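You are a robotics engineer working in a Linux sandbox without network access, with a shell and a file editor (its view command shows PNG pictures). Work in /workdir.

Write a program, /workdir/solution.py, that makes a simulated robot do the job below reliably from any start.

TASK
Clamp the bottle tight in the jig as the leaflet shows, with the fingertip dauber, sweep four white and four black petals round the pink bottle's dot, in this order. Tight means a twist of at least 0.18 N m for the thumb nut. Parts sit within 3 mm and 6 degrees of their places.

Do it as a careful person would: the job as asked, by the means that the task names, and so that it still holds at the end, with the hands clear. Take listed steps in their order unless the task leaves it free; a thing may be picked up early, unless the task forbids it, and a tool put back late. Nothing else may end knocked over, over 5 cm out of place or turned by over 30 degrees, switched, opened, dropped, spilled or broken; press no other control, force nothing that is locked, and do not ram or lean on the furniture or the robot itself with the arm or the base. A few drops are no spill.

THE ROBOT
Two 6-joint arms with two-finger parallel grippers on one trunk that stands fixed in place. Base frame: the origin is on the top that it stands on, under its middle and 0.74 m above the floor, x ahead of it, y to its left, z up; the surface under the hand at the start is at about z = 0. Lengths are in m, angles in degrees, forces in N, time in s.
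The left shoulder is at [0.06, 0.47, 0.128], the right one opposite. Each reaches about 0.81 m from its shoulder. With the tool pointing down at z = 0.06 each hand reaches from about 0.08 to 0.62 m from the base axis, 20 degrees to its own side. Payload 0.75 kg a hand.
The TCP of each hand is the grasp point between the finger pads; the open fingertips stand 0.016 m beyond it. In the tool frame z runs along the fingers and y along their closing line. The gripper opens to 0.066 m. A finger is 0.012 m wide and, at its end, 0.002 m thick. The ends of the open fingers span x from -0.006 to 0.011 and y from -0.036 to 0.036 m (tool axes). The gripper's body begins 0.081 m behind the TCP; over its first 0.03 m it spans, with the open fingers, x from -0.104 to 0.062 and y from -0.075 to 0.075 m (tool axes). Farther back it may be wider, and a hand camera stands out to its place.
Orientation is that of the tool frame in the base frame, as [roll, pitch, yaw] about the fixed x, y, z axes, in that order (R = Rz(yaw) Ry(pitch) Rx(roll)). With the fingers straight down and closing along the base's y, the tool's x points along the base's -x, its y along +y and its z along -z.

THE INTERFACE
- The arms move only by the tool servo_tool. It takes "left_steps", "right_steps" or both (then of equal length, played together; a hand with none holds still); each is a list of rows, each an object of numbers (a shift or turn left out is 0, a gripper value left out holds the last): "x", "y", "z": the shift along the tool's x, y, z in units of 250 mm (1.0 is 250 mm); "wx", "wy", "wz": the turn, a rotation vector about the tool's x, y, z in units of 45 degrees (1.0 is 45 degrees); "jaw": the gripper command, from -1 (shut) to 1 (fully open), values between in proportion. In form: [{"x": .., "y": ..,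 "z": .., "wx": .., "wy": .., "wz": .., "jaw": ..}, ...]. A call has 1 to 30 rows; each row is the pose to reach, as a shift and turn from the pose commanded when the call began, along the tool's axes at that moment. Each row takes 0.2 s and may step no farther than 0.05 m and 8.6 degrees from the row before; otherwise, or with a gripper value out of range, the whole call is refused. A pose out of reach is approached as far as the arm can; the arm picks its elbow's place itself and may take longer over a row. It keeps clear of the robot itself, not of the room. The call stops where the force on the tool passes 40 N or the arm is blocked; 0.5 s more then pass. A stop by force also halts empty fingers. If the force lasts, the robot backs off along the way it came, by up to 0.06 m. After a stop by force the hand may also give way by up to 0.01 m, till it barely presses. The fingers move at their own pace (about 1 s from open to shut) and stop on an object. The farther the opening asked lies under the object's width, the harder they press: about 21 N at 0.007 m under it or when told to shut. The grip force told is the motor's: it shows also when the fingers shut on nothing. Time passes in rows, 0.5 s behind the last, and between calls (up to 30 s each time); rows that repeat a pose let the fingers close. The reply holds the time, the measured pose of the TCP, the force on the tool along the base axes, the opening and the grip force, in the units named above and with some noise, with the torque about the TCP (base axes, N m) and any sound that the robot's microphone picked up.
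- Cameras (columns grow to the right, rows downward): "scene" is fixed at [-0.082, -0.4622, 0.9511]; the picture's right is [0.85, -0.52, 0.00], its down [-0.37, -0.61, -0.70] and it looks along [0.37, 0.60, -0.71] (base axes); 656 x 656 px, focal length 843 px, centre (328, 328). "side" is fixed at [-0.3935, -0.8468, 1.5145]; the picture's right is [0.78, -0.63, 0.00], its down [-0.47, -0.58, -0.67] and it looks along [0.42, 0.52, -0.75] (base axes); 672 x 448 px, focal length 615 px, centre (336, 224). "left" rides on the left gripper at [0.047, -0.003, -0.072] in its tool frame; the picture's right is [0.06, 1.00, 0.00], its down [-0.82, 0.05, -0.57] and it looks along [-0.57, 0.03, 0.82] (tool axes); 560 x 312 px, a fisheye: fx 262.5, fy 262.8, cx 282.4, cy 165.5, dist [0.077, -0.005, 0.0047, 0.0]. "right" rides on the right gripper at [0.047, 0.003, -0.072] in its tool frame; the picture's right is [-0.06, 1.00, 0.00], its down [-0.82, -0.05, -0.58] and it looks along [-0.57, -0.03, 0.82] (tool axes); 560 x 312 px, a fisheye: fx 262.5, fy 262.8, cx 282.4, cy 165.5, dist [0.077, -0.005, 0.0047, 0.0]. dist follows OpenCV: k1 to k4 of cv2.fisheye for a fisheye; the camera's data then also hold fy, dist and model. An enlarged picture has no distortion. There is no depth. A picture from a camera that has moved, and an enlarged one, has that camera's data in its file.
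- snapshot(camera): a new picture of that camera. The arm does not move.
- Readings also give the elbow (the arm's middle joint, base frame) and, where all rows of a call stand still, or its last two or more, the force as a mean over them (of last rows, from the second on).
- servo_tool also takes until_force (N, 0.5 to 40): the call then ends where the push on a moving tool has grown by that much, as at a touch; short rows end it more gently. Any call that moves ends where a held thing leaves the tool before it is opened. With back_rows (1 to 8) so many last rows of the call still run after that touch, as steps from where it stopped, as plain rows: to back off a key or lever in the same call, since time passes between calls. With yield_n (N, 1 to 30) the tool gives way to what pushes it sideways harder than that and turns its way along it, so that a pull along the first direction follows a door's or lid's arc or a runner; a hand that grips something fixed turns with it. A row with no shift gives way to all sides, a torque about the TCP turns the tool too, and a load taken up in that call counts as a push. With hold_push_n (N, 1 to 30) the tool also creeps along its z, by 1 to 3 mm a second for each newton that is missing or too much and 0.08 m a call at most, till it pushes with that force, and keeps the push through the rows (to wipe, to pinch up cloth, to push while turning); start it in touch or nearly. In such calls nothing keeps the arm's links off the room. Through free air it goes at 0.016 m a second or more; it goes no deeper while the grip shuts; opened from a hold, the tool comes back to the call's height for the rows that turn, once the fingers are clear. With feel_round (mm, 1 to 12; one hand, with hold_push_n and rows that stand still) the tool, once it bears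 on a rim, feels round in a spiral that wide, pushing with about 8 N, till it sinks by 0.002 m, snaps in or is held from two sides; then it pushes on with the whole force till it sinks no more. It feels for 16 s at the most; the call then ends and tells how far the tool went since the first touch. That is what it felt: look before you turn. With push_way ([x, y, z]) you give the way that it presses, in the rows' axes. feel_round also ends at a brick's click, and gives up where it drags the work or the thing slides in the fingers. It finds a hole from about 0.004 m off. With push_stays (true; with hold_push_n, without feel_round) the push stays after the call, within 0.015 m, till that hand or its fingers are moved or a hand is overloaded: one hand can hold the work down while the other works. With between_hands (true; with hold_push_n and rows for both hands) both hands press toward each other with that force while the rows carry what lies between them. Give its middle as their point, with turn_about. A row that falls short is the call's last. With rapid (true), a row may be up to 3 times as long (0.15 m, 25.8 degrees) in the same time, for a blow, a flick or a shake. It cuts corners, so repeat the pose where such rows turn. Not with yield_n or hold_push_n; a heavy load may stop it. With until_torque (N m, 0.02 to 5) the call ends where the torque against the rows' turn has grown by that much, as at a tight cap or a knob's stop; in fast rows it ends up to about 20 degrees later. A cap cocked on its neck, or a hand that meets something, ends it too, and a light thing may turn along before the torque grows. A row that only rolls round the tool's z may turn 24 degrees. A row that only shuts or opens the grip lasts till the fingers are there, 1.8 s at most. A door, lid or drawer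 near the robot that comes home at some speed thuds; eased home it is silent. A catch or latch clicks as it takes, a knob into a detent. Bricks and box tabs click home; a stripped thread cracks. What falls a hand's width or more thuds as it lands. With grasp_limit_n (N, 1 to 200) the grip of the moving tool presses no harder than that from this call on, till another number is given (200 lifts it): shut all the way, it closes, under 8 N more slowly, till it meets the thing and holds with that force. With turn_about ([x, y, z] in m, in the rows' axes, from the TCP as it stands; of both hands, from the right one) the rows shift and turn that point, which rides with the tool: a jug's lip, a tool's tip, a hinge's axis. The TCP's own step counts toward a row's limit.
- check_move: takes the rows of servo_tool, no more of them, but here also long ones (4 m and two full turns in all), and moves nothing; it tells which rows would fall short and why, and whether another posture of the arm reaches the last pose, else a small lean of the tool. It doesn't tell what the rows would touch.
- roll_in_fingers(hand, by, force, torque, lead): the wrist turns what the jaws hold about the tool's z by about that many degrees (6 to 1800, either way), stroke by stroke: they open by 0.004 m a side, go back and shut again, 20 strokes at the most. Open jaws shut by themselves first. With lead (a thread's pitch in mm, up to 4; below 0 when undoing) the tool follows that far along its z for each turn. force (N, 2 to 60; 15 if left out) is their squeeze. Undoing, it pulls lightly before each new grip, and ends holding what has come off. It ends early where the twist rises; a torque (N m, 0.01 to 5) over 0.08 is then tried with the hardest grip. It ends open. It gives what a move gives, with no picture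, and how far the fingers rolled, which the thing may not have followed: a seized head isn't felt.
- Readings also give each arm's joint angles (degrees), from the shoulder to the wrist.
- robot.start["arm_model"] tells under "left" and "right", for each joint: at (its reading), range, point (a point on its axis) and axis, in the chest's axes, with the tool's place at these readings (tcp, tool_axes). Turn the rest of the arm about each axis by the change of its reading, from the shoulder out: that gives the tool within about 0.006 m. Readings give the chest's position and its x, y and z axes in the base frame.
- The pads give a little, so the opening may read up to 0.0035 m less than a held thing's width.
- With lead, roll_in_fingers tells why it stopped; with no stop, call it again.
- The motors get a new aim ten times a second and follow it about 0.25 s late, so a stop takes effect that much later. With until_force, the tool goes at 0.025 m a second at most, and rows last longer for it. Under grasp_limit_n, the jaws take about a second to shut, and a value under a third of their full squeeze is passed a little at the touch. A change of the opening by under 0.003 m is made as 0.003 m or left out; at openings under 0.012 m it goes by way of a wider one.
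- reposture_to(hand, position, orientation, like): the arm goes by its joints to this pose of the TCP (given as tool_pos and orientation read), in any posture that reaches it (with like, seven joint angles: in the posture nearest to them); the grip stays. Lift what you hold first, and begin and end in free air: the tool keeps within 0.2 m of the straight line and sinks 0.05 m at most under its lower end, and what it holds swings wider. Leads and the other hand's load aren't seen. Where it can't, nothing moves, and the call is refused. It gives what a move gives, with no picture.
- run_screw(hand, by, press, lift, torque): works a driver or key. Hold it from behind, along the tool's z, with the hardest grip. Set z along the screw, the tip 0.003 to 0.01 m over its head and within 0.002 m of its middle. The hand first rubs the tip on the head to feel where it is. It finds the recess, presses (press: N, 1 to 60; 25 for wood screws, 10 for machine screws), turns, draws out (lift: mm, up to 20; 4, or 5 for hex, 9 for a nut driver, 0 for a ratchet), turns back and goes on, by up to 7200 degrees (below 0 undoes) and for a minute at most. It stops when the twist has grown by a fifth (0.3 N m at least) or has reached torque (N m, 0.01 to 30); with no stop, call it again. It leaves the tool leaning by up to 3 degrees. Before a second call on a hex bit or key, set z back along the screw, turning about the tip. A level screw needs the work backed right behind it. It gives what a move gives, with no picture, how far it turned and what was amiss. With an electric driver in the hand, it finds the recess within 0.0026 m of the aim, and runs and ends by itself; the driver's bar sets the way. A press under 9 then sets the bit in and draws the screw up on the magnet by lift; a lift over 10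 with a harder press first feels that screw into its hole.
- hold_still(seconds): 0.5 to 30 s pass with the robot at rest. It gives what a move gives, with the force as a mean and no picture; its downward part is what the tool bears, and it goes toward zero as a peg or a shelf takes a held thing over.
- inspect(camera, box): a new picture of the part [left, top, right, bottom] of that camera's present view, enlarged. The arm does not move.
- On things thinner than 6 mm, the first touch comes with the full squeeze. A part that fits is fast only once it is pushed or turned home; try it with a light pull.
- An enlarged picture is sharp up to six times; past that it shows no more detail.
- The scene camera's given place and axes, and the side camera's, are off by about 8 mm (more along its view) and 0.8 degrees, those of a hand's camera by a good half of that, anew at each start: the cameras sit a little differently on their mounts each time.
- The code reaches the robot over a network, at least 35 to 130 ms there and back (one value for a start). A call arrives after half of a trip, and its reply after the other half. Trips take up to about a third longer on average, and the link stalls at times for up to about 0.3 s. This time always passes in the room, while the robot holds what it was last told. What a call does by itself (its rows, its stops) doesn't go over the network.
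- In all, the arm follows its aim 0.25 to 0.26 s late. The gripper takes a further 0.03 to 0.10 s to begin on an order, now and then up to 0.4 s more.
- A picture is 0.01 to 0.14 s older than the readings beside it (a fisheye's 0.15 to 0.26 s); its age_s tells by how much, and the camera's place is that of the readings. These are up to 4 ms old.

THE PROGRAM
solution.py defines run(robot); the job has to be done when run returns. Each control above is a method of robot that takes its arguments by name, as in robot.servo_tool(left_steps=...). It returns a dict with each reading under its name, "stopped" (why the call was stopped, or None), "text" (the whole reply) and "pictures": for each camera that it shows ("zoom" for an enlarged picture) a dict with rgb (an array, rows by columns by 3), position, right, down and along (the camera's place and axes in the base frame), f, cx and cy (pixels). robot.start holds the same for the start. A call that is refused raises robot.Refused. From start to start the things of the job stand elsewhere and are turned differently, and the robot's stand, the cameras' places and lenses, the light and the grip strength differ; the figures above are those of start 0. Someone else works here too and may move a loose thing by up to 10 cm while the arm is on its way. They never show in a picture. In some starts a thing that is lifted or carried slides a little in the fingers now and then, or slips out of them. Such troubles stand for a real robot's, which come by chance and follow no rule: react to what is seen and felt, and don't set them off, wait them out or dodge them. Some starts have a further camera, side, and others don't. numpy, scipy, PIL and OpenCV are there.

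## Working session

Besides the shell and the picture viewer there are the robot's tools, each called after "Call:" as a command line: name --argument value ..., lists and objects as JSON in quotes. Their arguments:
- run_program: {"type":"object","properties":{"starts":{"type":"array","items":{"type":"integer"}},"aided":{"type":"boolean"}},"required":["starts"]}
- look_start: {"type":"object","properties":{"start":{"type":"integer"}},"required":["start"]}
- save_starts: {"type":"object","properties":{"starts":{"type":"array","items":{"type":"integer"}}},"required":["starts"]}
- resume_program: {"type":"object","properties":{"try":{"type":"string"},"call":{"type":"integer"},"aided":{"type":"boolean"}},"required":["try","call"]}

Start 0 reads:
t: 0.0
left_tool_pos: [0.3139, 0.3269, 0.3494]
left_orientation: [179.7, -0.6, 179.9]
left_force: [-0.2, 0.4, -0.1]
left_moment: [0.02, 0.02, -0.01]
left_opening: 0.0661
left_grip_force: 0.0
left_joint angles: [29.3, -8.0, 0.0, 75.3, 0.1, 113.5, 29.2]
left_elbow: [0.0751, 0.4619, 0.4329]
right_tool_pos: [0.3007, -0.4701, 0.325]
right_orientation: [179.9, -0.7, 179.8]
right_force: [-0.1, -0.5, 0.6]
right_moment: [0.01, 0.02, -0.05]
right_opening: 0.0661
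right_grip_force: 0.0
right_joint angles: [-0.1, -19.1, 0.0, 90.9, 0.1, 108.9, 0.1]
right_elbow: [0.018, -0.4701, 0.4311]
chest position: [-0.0, -0.0001, 0.1281]
chest axes: [[1.0, 0.0, 0.0], [0.0, 1.0, 0.0], [0.0, 0.0, 1.0]]
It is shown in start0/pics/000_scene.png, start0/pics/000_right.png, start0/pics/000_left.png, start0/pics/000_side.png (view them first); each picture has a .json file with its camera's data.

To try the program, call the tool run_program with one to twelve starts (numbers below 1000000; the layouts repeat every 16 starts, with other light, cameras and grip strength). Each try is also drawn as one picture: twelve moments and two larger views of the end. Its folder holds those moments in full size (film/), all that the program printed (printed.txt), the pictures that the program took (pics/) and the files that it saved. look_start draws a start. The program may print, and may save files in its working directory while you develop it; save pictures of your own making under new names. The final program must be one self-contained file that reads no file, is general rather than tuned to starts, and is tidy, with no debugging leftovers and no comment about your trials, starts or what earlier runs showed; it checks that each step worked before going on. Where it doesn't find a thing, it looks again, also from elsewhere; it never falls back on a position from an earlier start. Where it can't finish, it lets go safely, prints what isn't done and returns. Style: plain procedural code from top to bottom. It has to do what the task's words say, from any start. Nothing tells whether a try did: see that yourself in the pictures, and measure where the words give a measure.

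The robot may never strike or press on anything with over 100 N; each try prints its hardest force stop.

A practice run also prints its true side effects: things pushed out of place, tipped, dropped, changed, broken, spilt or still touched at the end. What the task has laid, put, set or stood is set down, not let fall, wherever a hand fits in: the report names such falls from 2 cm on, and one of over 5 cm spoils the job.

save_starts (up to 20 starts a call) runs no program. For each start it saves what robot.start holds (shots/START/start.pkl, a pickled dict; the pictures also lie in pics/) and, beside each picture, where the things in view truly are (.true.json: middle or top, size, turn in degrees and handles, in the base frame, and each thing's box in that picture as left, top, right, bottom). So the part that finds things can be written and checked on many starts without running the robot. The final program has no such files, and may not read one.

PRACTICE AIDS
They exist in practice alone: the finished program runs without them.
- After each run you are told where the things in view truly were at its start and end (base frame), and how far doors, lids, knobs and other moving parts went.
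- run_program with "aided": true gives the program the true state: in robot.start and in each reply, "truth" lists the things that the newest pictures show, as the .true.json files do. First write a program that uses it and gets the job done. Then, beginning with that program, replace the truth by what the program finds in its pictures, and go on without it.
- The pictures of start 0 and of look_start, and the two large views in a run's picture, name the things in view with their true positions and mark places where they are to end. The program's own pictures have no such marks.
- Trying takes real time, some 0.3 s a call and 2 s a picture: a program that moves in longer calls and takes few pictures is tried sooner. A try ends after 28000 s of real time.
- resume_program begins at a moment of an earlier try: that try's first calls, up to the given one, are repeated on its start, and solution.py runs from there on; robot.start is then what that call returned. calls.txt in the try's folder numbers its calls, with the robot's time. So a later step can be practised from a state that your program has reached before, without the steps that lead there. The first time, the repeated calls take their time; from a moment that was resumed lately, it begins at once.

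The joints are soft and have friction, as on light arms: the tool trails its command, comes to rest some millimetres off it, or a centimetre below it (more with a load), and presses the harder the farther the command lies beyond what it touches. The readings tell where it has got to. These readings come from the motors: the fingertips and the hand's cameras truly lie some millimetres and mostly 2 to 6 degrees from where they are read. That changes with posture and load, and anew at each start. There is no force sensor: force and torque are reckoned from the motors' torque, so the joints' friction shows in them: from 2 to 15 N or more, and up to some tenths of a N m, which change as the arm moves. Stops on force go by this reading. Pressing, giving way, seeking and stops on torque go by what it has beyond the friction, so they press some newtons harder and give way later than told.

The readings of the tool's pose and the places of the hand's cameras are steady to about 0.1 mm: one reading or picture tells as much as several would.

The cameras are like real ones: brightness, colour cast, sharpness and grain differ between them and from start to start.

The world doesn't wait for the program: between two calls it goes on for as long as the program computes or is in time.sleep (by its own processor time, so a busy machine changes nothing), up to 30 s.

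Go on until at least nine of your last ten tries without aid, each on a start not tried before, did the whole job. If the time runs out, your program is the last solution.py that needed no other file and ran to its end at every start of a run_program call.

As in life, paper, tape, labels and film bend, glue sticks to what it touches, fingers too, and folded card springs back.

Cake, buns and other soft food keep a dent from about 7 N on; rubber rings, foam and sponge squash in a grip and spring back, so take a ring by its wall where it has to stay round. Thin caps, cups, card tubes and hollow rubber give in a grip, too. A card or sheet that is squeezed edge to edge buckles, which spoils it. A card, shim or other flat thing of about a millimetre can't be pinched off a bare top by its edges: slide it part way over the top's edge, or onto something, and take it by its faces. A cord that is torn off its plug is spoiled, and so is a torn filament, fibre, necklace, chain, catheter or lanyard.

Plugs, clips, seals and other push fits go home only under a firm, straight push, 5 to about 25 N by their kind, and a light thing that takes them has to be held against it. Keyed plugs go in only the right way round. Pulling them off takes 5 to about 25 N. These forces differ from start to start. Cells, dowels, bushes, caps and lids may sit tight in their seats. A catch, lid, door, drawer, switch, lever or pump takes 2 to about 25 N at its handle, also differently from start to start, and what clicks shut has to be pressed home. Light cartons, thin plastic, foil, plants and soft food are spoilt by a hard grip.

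```bash
cd /workdir; ls -laR . | head -50; cat start0/pics/*.json
```

```text
.:
total 16
drwxr-xr-x  4 agent agent 4096 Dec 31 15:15 .
drwxr-xr-x 22 root  root  4096 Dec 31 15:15 ..
drwxr-xr-x  2 agent agent 4096 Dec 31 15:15 pics
drwxr-xr-x  3 agent agent 4096 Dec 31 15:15 start0

./pics:
total 8
drwxr-xr-x 2 agent agent 4096 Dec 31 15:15 .
drwxr-xr-x 4 agent agent 4096 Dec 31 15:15 ..

./start0:
total 12
drwxr-xr-x 3 agent agent 4096 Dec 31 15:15 .
drwxr-xr-x 4 agent agent 4096 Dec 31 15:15 ..
drwxr-xr-x 2 agent agent 4096 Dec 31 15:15 pics

./start0/pics:
total 1640
drwxr-xr-x 2 agent agent   4096 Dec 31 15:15 .
drwxr-xr-x 3 agent agent   4096 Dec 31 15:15 ..
-rw-r--r-- 1 agent agent    268 Jan  1  1970 000_left.json
-rw-r--r-- 1 agent agent 278751 Jan  1  1970 000_left.png
-rw-r--r-- 1 agent agent    268 Jan  1  1970 000_right.json
-rw-r--r-- 1 agent agent 237446 Jan  1  1970 000_right.png
-rw-r--r-- 1 agent agent    198 Jan  1  1970 000_scene.json
-rw-r--r-- 1 agent agent 649306 Jan  1  1970 000_scene.png
-rw-r--r-- 1 agent agent    200 Jan  1  1970 000_side.json
-rw-r--r-- 1 agent agent 481204 Jan  1  1970 000_side.png
{"position": [0.2657, 0.3235, 0.4215], "right": [-0.0585, 0.9983, 0.0046], "down": [0.8233, 0.0456, 0.5658], "along": [0.5646, 0.0369, -0.8245], "f": 262.5, "cx": 282.4, "cy": 165.5, "fy": 262.8, "dist": [0.077, -0.005, 0.0047, 0.0], "model": "fisheye", "age_s": 0.21}{"position": [0.2542, -0.4672, 0.3977], "right": [0.0629, 0.998, -0.0002], "down": [0.8234, -0.0517, 0.565], "along": [0.564, -0.0357, -0.825], "f": 262.5, "cx": 282.4, "cy": 165.5, "fy": 262.8, "dist": [0.077, -0.005, 0.0047, 0.0], "model": "fisheye", "age_s": 0.196}{"position": [-0.082, -0.4622, 0.9511], "right": [0.8526, -0.5226, 0.0], "down": [-0.3727, -0.6081, -0.701], "along": [0.3663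, 0.5976, -0.7132], "f": 842.7, "cx": 328.0, "cy": 328.0, "age_s": 0.118}{"position": [-0.3935, -0.8468, 1.5145], "right": [0.7767, -0.6299, 0.0], "down": [-0.4695, -0.5789, -0.6667], "along": [0.4199, 0.5178, -0.7454], "f": 615.4, "cx": 336.0, "cy": 224.0, "age_s": 0.127}
```

View /workdir/start0/pics/000_scene.png

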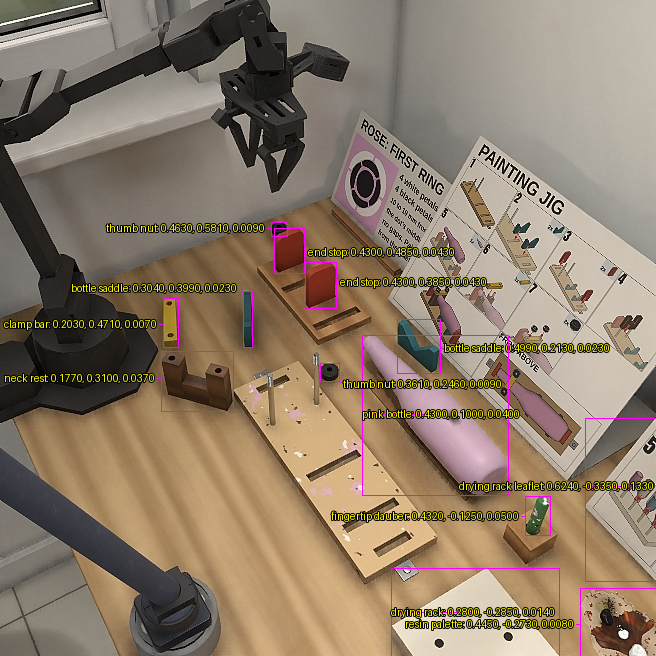

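View /workdir/start0/pics/000_right.png

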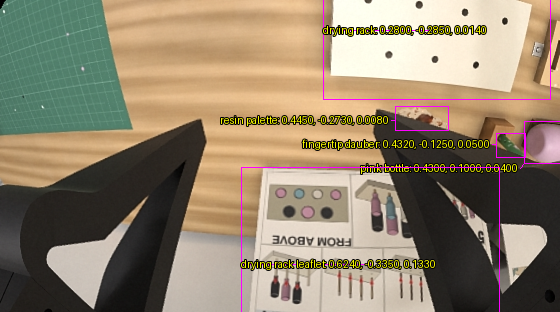

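View /workdir/start0/pics/000_left.png

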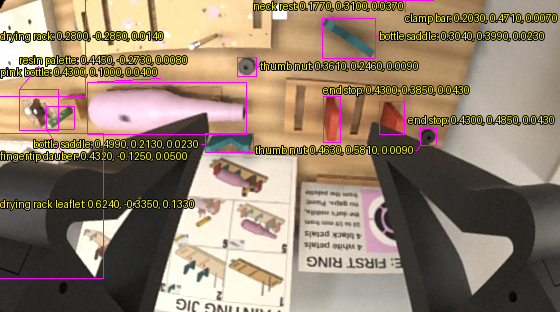

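View /workdir/start0/pics/000_side.png

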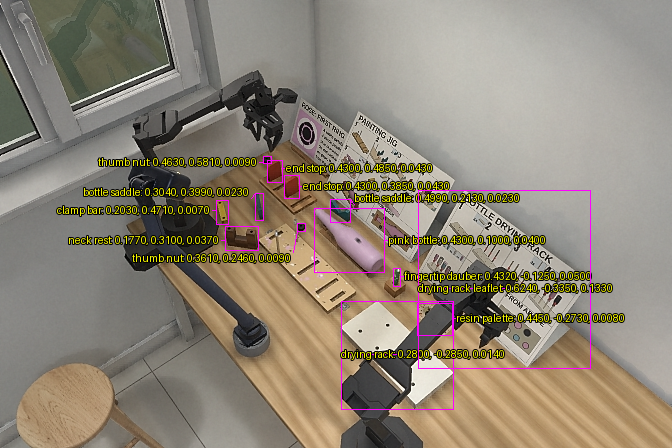

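```bash
cd /workdir; nproc; free -g; python3 -c "import cv2, scipy, numpy; print(cv2.__version__, scipy.__version__, numpy.__version__)"; pip list 2>/dev/null | head -50
cat > solution.py <<'E'
import numpy as np
from PIL import Image
def run(robot):
    print({k:v for k,v in robot.start.items() if k!='pictures'})
    boxes=[[320,100,470,280],[410,130,656,376],[440,130,560,250],[500,170,620,290],[536,220,656,340],[410,200,530,320],[410,270,530,390],[470,260,590,380],[480,350,600,470],[220,340,450,590],[150,280,270,420],[240,210,380,350],[350,310,520,500],[490,480,570,570],[570,570,656,656]]
    for i,b in enumerate(boxes):
        r=robot.inspect(camera='scene',box=b)
        Image.fromarray(r['pictures']['zoom']['rgb']).save('z%02d.png'%i)
        if i==0: print({k:v for k,v in r.items() if k!='pictures'}); print({k:v for k,v in r['pictures']['zoom'].items() if k!='rgb'})
E
```

```text
2
               total        used        free      shared  buff/cache   available
Mem:               3           0           3           0           0           3
Swap:              0           0           0
4.12.0 1.16.1 2.3.5
```

Call:
run_program --starts '[0]' --aided true

```text
start 0: the program ran to its end; ended at 5 s after 15 calls; force stops 0; side effects: none; picture: runs/001_start0/film.png
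truly, at the start (base frame, m): bottle saddle middle [0.499, 0.213, 0.023], turned 6.0 degrees; end stop middle [0.43, 0.485, 0.043], turned -90.0 degrees; bottle saddle middle [0.304, 0.399, 0.023], turned 152.0 degrees; end stop middle [0.43, 0.385, 0.043], turned -90.0 degrees; neck rest middle [0.177, 0.31, 0.037], turned -140.0 degrees; clamp bar middle [0.203, 0.471, 0.007], turned 158.0 degrees; pink bottle middle [0.43, 0.1, 0.04], turned 0.0 degrees; thumb nut middle [0.361, 0.246, 0.009], turned -58.0 degrees; thumb nut middle [0.463, 0.581, 0.009], turned -14.0 degrees; fingertip dauber middle [0.432, -0.125, 0.05], turned -90.0 degrees; drying rack middle [0.28, -0.285, 0.014], turned -90.0 degrees; resin palette middle [0.445, -0.273, 0.008], turned 82.0 degrees; drying rack leaflet middle [0.624, -0.335, 0.133], turned -90.0 degrees
truly, at the end (base frame, m): bottle saddle middle [0.499, 0.213, 0.023], turned 6.0 degrees; end stop middle [0.43, 0.485, 0.043], turned -90.0 degrees; bottle saddle middle [0.304, 0.399, 0.023], turned 152.0 degrees; end stop middle [0.43, 0.385, 0.043], turned -90.0 degrees; neck rest middle [0.177, 0.31, 0.037], turned -140.0 degrees; clamp bar middle [0.203, 0.471, 0.007], turned 158.0 degrees; pink bottle middle [0.43, 0.1, 0.04], turned 0.0 degrees; thumb nut middle [0.361, 0.246, 0.009], turned -58.0 degrees; thumb nut middle [0.463, 0.581, 0.009], turned -14.0 degrees; fingertip dauber middle [0.432, -0.125, 0.05], turned -90.0 degrees; drying rack middle [0.28, -0.285, 0.014], turned -90.0 degrees; resin palette middle [0.445, -0.273, 0.008], turned 82.0 degrees; drying rack leaflet middle [0.624, -0.335, 0.133], turned -90.0 degrees
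016, 1.0, 0.0], [0.9501, -0.0015, 0.312], [0.0011, 1.0, 0.0015], [-0.0124, 0.0015, -0.9999]], 'slides': [False, False, False, False, False, False, False], 'tcp': [0.3008, -0.4701, 0.1969], 'tool_axes': [[-0.9999, 0.0034, 0.0116], [0.0034, 1.0, 0.0015], [-0.0116, 0.0015, -0.9999]]}}}
{'stopped': None, 'text': '3.64 times; it has an f, cx and cy of its own', '3.64 times; it has an f, cx and cy of its own': '', 'truth': [{'name': 'bottle saddle', 'centre': [0.499, 0.213, 0.023], 'size': [0.012, 0.08, 0.046], 'yaw': 6.0, 'tilt': 0, 'foot_top_z': [0.0, 0.046]}, {'name': 'end stop', 'centre': [0.43, 0.485, 0.043], 'size': [0.012, 0.05, 0.078], 'yaw': -90.0, 'tilt': 0, 'foot_top_z': [0.004, 0.082]}, {'name': 'bottle saddle', 'centre': [0.304, 0.399, 0.023], 'size': [0.012, 0.08, 0.046], 'yaw': 152.0, 'tilt': 0, 'foot_top_z': [0.0, 0.046]}, {'name': 'end stop', 'centre': [0.43, 0.385, 0.043], 'size': [0.012, 0.05, 0.078], 'yaw': -90.0, 'tilt': 0, 'foot_top_z': [0.004, 0.082]}, {'name': 'neck rest', 'centre': [0.177, 0.31, 0.037], 'size': [0.02, 0.096, 0.074], 'yaw': -140.0, 'tilt': 0, 'foot_top_z': [0.0, 0.074]}, {'name': 'clamp bar', 'centre': [0.203, 0.471, 0.007], 'size': [0.02, 0.096, 0.014], 'yaw': 158.0, 'tilt': 0, 'foot_top_z': [0.0, 0.014]}, {'name': 'pink bottle', 'centre': [0.43, 0.1, 0.04], 'size': [0.071, 0.071, 0.29], 'yaw': 0.0, 'tilt': 90, 'foot_top_z': [0.003, 0.077]}, {'name': 'thumb nut', 'centre': [0.361, 0.246, 0.009], 'size': [0.028, 0.028, 0.017], 'yaw': -58.0, 'tilt': 0, 'foot_top_z': [0.0, 0.017]}, {'name': 'thumb nut', 'centre': [0.463, 0.581, 0.009], 'size': [0.028, 0.028, 0.017], 'yaw': -14.0, 'tilt': 0, 'foot_top_z': [0.0, 0.017]}, {'name': 'fingertip dauber', 'centre': [0.432, -0.125, 0.05], 'size': [0.016, 0.016, 0.092], 'yaw': -90.0, 'tilt': 2, 'foot_top_z':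 [0.004, 0.096]}, {'name': 'drying rack', 'centre': [0.28, -0.285, 0.014], 'size': [0.3, 0.14, 0.028], 'yaw': -90.0, 'tilt': 0, 'foot_top_z': [0.0, 0.028]}, {'name': 'resin palette', 'centre': [0.445, -0.273, 0.008], 'size': [0.117, 0.086, 0.016], 'yaw': 82.0, 'tilt': 0, 'foot_top_z': [0.0, 0.016]}, {'name': 'drying rack leaflet', 'centre': [0.624, -0.335, 0.133], 'size': [0.42, 0.193, 0.265], 'yaw': -90.0, 'tilt': 0, 'foot_top_z': [0.0, 0.265]}]}
{'position': array([-0.082 , -0.4622,  0.9511]), 'right': array([ 0.8526, -0.5226,  0.    ]), 'down': array([-0.3727, -0.6081, -0.701 ]), 'along': array([ 0.3663,  0.5976, -0.7132]), 'f': 3071.0, 'cx': 83.8, 'cy': 830.9, 'age_s': 0.121}
```

Call:
save_starts --starts '[0,1,2,3,4,5,6,7,8,9,10,11,12,13,14,15]'

```text
shots/0: start.pkl, pics/000_scene.true.json, pics/000_right.true.json, pics/000_left.true.json, pics/000_side.true.json
shots/1: start.pkl, pics/000_scene.true.json, pics/000_right.true.json, pics/000_left.true.json, pics/000_side.true.json
shots/2: start.pkl, pics/000_scene.true.json, pics/000_right.true.json, pics/000_left.true.json, pics/000_side.true.json
shots/3: start.pkl, pics/000_scene.true.json, pics/000_right.true.json, pics/000_left.true.json, pics/000_side.true.json
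shots/4: start.pkl, pics/000_scene.true.json, pics/000_right.true.json, pics/000_left.true.json, pics/000_side.true.json
shots/5: start.pkl, pics/000_scene.true.json, pics/000_right.true.json, pics/000_left.true.json, pics/000_side.true.json
shots/6: start.pkl, pics/000_scene.true.json, pics/000_right.true.json, pics/000_left.true.json, pics/000_side.true.json
shots/7: start.pkl, pics/000_scene.true.json, pics/000_right.true.json, pics/000_left.true.json, pics/000_side.true.json
shots/8: start.pkl, pics/000_scene.true.json, pics/000_right.true.json, pics/000_left.true.json, pics/000_side.true.json
shots/9: start.pkl, pics/000_scene.true.json, pics/000_right.true.json, pics/000_left.true.json, pics/000_side.true.json
shots/10: start.pkl, pics/000_scene.true.json, pics/000_right.true.json, pics/000_left.true.json, pics/000_side.true.json
shots/11: start.pkl, pics/000_scene.true.json, pics/000_right.true.json, pics/000_left.true.json, pics/000_side.true.json
shots/12: start.pkl, pics/000_scene.true.json, pics/000_right.true.json, pics/000_left.true.json, pics/000_side.true.json
shots/13: start.pkl, pics/000_scene.true.json, pics/000_right.true.json, pics/000_left.true.json, pics/000_side.true.json
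shots/14: start.pkl, pics/000_scene.true.json, pics/000_right.true.json, pics/000_left.true.json, pics/000_side.true.json
shots/15: start.pkl, pics/000_scene.true.json, pics/000_right.true.json, pics/000_left.true.json, pics/000_side.true.json
```

```bash
cd /workdir; ls -R runs | head -80; cat runs/001_start0/printed.txt | head -c 6000; cat shots/0/pics/000_scene.true.json
```

```text
runs:
001_start0

runs/001_start0:
calls.txt
film
film.png
pics
printed.txt
solution.py
z00.png
z01.png
z02.png
z03.png
z04.png
z05.png
z06.png
z07.png
z08.png
z09.png
z10.png
z11.png
z12.png
z13.png
z14.png

runs/001_start0/film:
00_0s.png
01_0s.png
02_0s.png
03_0s.png
04_0s.png
05_0s.png
06_5s.png
07_5s.png
08_5s.png
09_5s.png
10_5s.png
11_5s.png

runs/001_start0/pics:
000_left.json
000_left.png
000_right.json
000_right.png
000_scene.json
000_scene.png
000_side.json
000_side.png
001_zoom.json
001_zoom.png
002_zoom.json
002_zoom.png
003_zoom.json
003_zoom.png
004_zoom.json
004_zoom.png
005_zoom.json
005_zoom.png
006_zoom.json
006_zoom.png
007_zoom.json
007_zoom.png
008_zoom.json
008_zoom.png
009_zoom.json
009_zoom.png
010_zoom.json
010_zoom.png
011_zoom.json
011_zoom.png
012_zoom.json
012_zoom.png
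013_zoom.json
013_zoom.png
014_zoom.json
014_zoom.png
015_zoom.json
015_zoom.png
{'stopped': None, 'text': 't: 0.0\nleft_tool_pos: [0.3139, 0.3269, 0.3494]\nleft_orientation: [179.7, -0.6, 179.9]\nleft_force: [-0.2, 0.4, -0.1]\nleft_moment: [0.02, 0.02, -0.01]\nleft_opening: 0.0661\nleft_grip_force: 0.0\nleft_joint angles: [29.3, -8.0, 0.0, 75.3, 0.1, 113.5, 29.2]\nleft_elbow: [0.0751, 0.4619, 0.4329]\nright_tool_pos: [0.3007, -0.4701, 0.325]\nright_orientation: [179.9, -0.7, 179.8]\nright_force: [-0.1, -0.5, 0.6]\nright_moment: [0.01, 0.02, -0.05]\nright_opening: 0.0661\nright_grip_force: 0.0\nright_joint angles: [-0.1, -19.1, 0.0, 90.9, 0.1, 108.9, 0.1]\nright_elbow: [0.018, -0.4701, 0.4311]\nchest position: [-0.0, -0.0001, 0.1281]\nchest axes: [[1.0, 0.0, 0.0], [0.0, 1.0, 0.0], [0.0, 0.0, 1.0]]', 't': 0.0, 'left_tool_pos': [0.3139, 0.3269, 0.3494], 'left_orientation': [179.7, -0.6, 179.9], 'left_force': [-0.2, 0.4, -0.1], 'left_moment': [0.02, 0.02, -0.01], 'left_opening': 0.0661, 'left_grip_force': 0.0, 'left_joint angles': [29.3, -8.0, 0.0, 75.3, 0.1, 113.5, 29.2], 'left_elbow': [0.0751, 0.4619, 0.4329], 'right_tool_pos': [0.3007, -0.4701, 0.325], 'right_orientation': [179.9, -0.7, 179.8], 'right_force': [-0.1, -0.5, 0.6], 'right_moment': [0.01, 0.02, -0.05], 'right_opening': 0.0661, 'right_grip_force': 0.0, 'right_joint angles': [-0.1, -19.1, 0.0, 90.9, 0.1, 108.9, 0.1], 'right_elbow': [0.018, -0.4701, 0.4311], 'chest position': [-0.0, -0.0001, 0.1281], 'chest axes': [[1.0, 0.0, 0.0], [0.0, 1.0, 0.0], [0.0, 0.0, 1.0]], 'truth': [{'name': 'bottle saddle', 'centre': [0.499, 0.213, 0.023], 'size': [0.012, 0.08, 0.046], 'yaw': 6.0, 'tilt': 0, 'foot_top_z': [0.0, 0.046]}, {'name': 'end stop', 'centre': [0.43, 0.485, 0.043], 'size': [0.012, 0.05, 0.078], 'yaw': -90.0, 'tilt':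 0, 'foot_top_z': [0.004, 0.082]}, {'name': 'bottle saddle', 'centre': [0.304, 0.399, 0.023], 'size': [0.012, 0.08, 0.046], 'yaw': 152.0, 'tilt': 0, 'foot_top_z': [0.0, 0.046]}, {'name': 'end stop', 'centre': [0.43, 0.385, 0.043], 'size': [0.012, 0.05, 0.078], 'yaw': -90.0, 'tilt': 0, 'foot_top_z': [0.004, 0.082]}, {'name': 'neck rest', 'centre': [0.177, 0.31, 0.037], 'size': [0.02, 0.096, 0.074], 'yaw': -140.0, 'tilt': 0, 'foot_top_z': [0.0, 0.074]}, {'name': 'clamp bar', 'centre': [0.203, 0.471, 0.007], 'size': [0.02, 0.096, 0.014], 'yaw': 158.0, 'tilt': 0, 'foot_top_z': [0.0, 0.014]}, {'name': 'pink bottle', 'centre': [0.43, 0.1, 0.04], 'size': [0.071, 0.071, 0.29], 'yaw': 0.0, 'tilt': 90, 'foot_top_z': [0.003, 0.077]}, {'name': 'thumb nut', 'centre': [0.361, 0.246, 0.009], 'size': [0.028, 0.028, 0.017], 'yaw': -58.0, 'tilt': 0, 'foot_top_z': [0.0, 0.017]}, {'name': 'thumb nut', 'centre': [0.463, 0.581, 0.009], 'size': [0.028, 0.028, 0.017], 'yaw': -14.0, 'tilt': 0, 'foot_top_z': [0.0, 0.017]}, {'name': 'fingertip dauber', 'centre': [0.432, -0.125, 0.05], 'size': [0.016, 0.016, 0.092], 'yaw': -90.0, 'tilt': 2, 'foot_top_z': [0.004, 0.096]}, {'name': 'drying rack', 'centre': [0.28, -0.285, 0.014], 'size': [0.3, 0.14, 0.028], 'yaw': -90.0, 'tilt': 0, 'foot_top_z': [0.0, 0.028]}, {'name': 'resin palette', 'centre': [0.445, -0.273, 0.008], 'size': [0.117, 0.086, 0.016], 'yaw': 82.0, 'tilt': 0, 'foot_top_z': [0.0, 0.016]}, {'name': 'drying rack leaflet', 'centre': [0.624, -0.335, 0.133], 'size': [0.42, 0.193, 0.265], 'yaw': -90.0, 'tilt': 0, 'foot_top_z': [0.0, 0.265]}], 'arm_model': {'left': {'at': [29.33, -8.02, 0.0, 75.3, 0.08, 113.46, 29.21], 'range': [[-175.0, 175.0], [-104.0, 70.0], [0.0, 0.0], [2.0, 178.0], [-175.0, 175.0], [-105.0, 126.0], [-175.0, 175.0]], 'point':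 [[0.06, 0.47, -0.048], [0.06, 0.47, 0.0], [0.06, 0.47, 0.0], [0.0749, 0.4616, 0.3054], [0.2358, 0.3712, 0.3826], [0.3162, 0.3261, 0.4213], [0.3149, 0.3266, 0.3165]], 'axis': [[0.0, 0.0, -1.0], [0.4898, 0.8718, 0.0], [0.0, 0.0, 0.0], [0.4898, 0.8718, 0.0], [-0.8042, 0.4518, -0.3862], [0.4903, 0.8715, -0.0013], [0.012, -0.0052, 0.9999]], 'slides': [False, False, False, False, False, False, False], 'tcp': [0.3139, 0.3271, 0.2215], 'tool_axes': [[-0.9999, 0.0018, 0.0112], [0.0018, 1.0, 0.0052], [-0.0112, 0.0052, -0.9999]]}, 'right': {'at': [-0.09, -19.08, 0.0, 90.9, 0.09, 108.89, 0.08], 'range': [[-175.0, 175.0], [-104.0, 70.0], [0.0, 0.0], [2.0, 178.0], [-175.0, 175.0], [-105.0, 126.0], [-175.0, 175.0]], 'point': [[0.06, -0.47, -0.048], [0.06, -0.47, 0.0], [0.06, -0.47, 0.0], [0.0182, -0.4699, 0.303], [0.2082, -0.4702, 0.3654], [0.3032, -0.4704, 0.3966], [0.3019, -0.4702, 0.2919]], 'axis': [[0.0, 0.0, 1.0], [0.0016, 1.0, 0.0], [0.0, 0.0, 0.0], [0.0016, 1.0, 0.0], [0.9501, -0.0015, 0.312], [0.0011, 1.0, 0.0015], [-0.0124, 0.0015, -0.9999]], 'slides': [False, False, False, False, False, False, False], 'tcp': [0.3008, -0.4701, 0.1969], 'tool_axes': [[-0.9999, 0.0034, 0.0116], [0.0034, 1.0, 0.0015], [-0.0116, 0.0015, -0.9999]]}}}
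{'stopped': None, 'text': '3.64 times; it has an f, cx and cy of its own', '3.64 times; it has an f, cx and cy of its own': '', 'truth': [{'name': 'bottle saddle', 'centre': [0.499, 0.213, 0.023], 'size': [0.012, 0.08, 0.046], 'yaw': 6.0, 'tilt': 0, 'foot_top_z': [0.0, 0.046]}, {'name': 'end stop', 'centre': [0.43, 0.485, 0.043], 'size': [0.012, 0.05, 0.078], 'yaw': -90.0, 'tilt': 0, 'foot_top_z': [0.004, 0.082]}, {'name': 'bottle saddle', 'centre': [0.304, 0.399, 0.023], 'size': [0.012, 0.08, 0.046], 'yaw': 152.0, 'tilt': 0, 'foot_top_z': [0.0, 0.046]}, {'name': 'end stop', 'centre': [0.43, 0.385, 0.043], 'size': [0.012, 0.05, 0.078], 'yaw': -90.0, 'tilt': 0, 'foot_top_z': [0.004, 0.082]}, {'name': 'neck rest', 'centre': [0.177, 0.31, 0.037], 'size': [0.02, 0.096, 0.074], 'yaw': -140.0, 'tilt': 0, 'foot_top_z': [0.0, 0.074]}, {'name': 'clamp bar', 'centre': [0.203, 0.471, 0.007], 'size': [0.02, 0.096, 0.014], 'yaw': 158.0, 'tilt': 0, 'foot_top_z': [0.0, 0.014]}, {'name': 'pink bottle', 'centre': [0.43, 0.1, 0.04], 'size': [0.071, 0.071, 0.29], 'yaw': 0.0, 'tilt': 90, 'foot_top_z': [0.003, 0.077]}, {'name': 'thumb nut', 'centre': [0.361, 0.246, 0.009], 'size': [0.028, 0.028, 0.017], 'yaw': -58.0, 'tilt': 0, 'f{"time_s": 0.0, "things": [{"name": "bottle saddle", "centre": [0.499, 0.213, 0.023], "size": [0.012, 0.08, 0.046], "yaw": 6.0, "tilt": 0, "foot_top_z": [0.0, 0.046], "box": [397, 319, 440, 373]}, {"name": "end stop", "centre": [0.43, 0.485, 0.043], "size": [0.012, 0.05, 0.078], "yaw": -90.0, "tilt": 0, "foot_top_z": [0.004, 0.082], "box": [274, 228, 304, 273]}, {"name": "bottle saddle", "centre": [0.304, 0.399, 0.023], "size": [0.012, 0.08, 0.046], "yaw": 152.0, "tilt": 0, "foot_top_z": [0.0, 0.046], "box": [243, 291, 252, 347]}, {"name": "end stop", "centre": [0.43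, 0.385, 0.043], "size": [0.012, 0.05, 0.078], "yaw": -90.0, "tilt": 0, "foot_top_z": [0.004, 0.082], "box": [305, 262, 336, 308]}, {"name": "neck rest", "centre": [0.177, 0.31, 0.037], "size": [0.02, 0.096, 0.074], "yaw": -140.0, "tilt": 0, "foot_top_z": [0.0, 0.074], "box": [161, 351, 233, 411]}, {"name": "clamp bar", "centre": [0.203, 0.471, 0.007], "size": [0.02, 0.096, 0.014], "yaw": 158.0, "tilt": 0, "foot_top_z": [0.0, 0.014], "box": [163, 298, 178, 347]}, {"name": "pink bottle", "centre": [0.43, 0.1, 0.04], "size": [0.071, 0.071, 0.29], "yaw": 0.0, "tilt": 90, "foot_top_z": [0.003, 0.077], "box": [362, 335, 508, 495]}, {"name": "thumb nut", "centre": [0.361, 0.246, 0.009], "size": [0.028, 0.028, 0.017], "yaw": -58.0, "tilt": 0, "foot_top_z": [0.0, 0.017], "box": [320, 363, 339, 381]}, {"name": "thumb nut", "centre": [0.463, 0.581, 0.009], "size": [0.028, 0.028, 0.017], "yaw": -14.0, "tilt": 0, "foot_top_z": [0.0, 0.017], "box": [271, 222, 287, 236]}, {"name": "fingertip dauber", "centre": [0.432, -0.125, 0.05], "size": [0.016, 0.016, 0.092], "yaw": -90.0, "tilt": 2, "foot_top_z": [0.004, 0.096], "box": [525, 496, 550, 535]}, {"name": "drying rack", "centre": [0.28, -0.285, 0.014], "size": [0.3, 0.14, 0.028], "yaw": -90.0, "tilt": 0, "foot_top_z": [0.0, 0.028], "box": [391, 568, 559, 656]}, {"name": "resin palette", "centre": [0.445, -0.273, 0.008], "size": [0.117, 0.086, 0.016], "yaw": 82.0, "tilt": 0, "foot_top_z": [0.0, 0.016], "box": [580, 588, 656, 656]}, {"name": "drying rack leaflet", "centre": [0.624, -0.335, 0.133], "size": [0.42, 0.193, 0.265], "yaw": -90.0, "tilt": 0, "foot_top_z": [0.0, 0.265], "box": [585, 418, 656, 581]}]}
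```

View /workdir/runs/001_start0/z00.png

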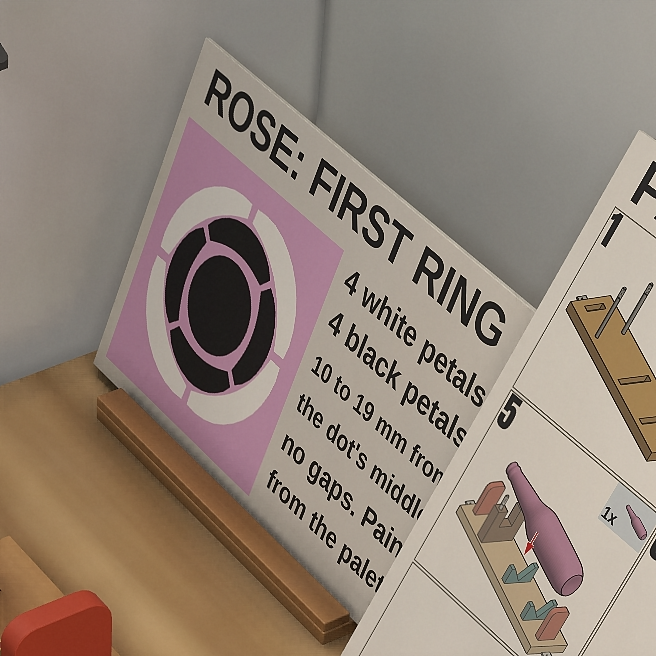

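View /workdir/runs/001_start0/z01.png

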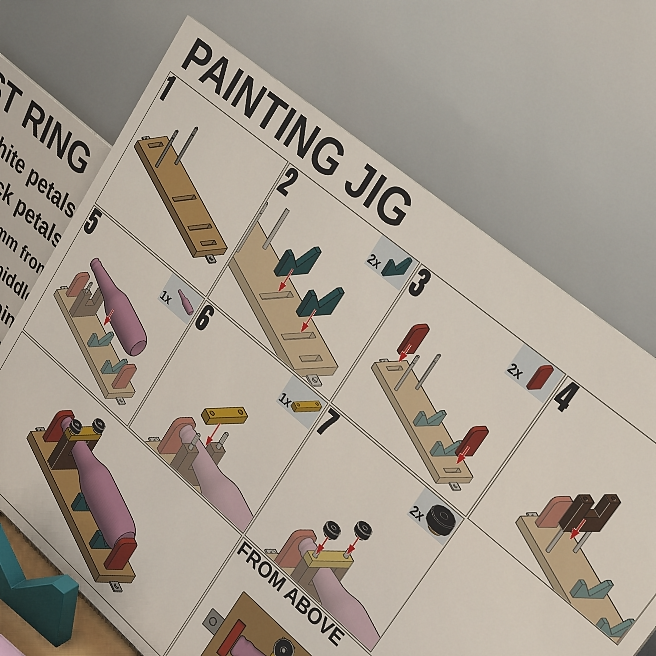

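```bash
cd /workdir; cat > mont.py <<'E'
import sys
from PIL import Image
def mont(files,out,cols,scale=1.0):
    ims=[Image.open(f).convert('RGB') for f in files]
    ims=[i.resize((int(i.width*scale),int(i.height*scale)),Image.LANCZOS) for i in ims]
    w=max(i.width for i in ims);h=max(i.height for i in ims)
    rows=(len(ims)+cols-1)//cols
    M=Image.new('RGB',(w*cols,h*rows))
    for k,i in enumerate(ims): M.paste(i,((k%cols)*w,(k//cols)*h))
    M.save(out)
if __name__=='__main__':
    mont(sys.argv[4:],sys.argv[1],int(sys.argv[2]),float(sys.argv[3]))
E
R=runs/001_start0; python3 mont.py /tmp/a.png 2 1 $R/z09.png $R/z10.png $R/z11.png $R/z12.png;  python3 mont.py /tmp/b.png 2 1 $R/z13.png $R/z14.png $R/z08.png $R/z06.png; python3 mont.py /tmp/c.png 4 0.6 $(for i in $(seq 0 15); do ls shots/$i/pics/000_scene.png; done)
```

```text
(no output)
```

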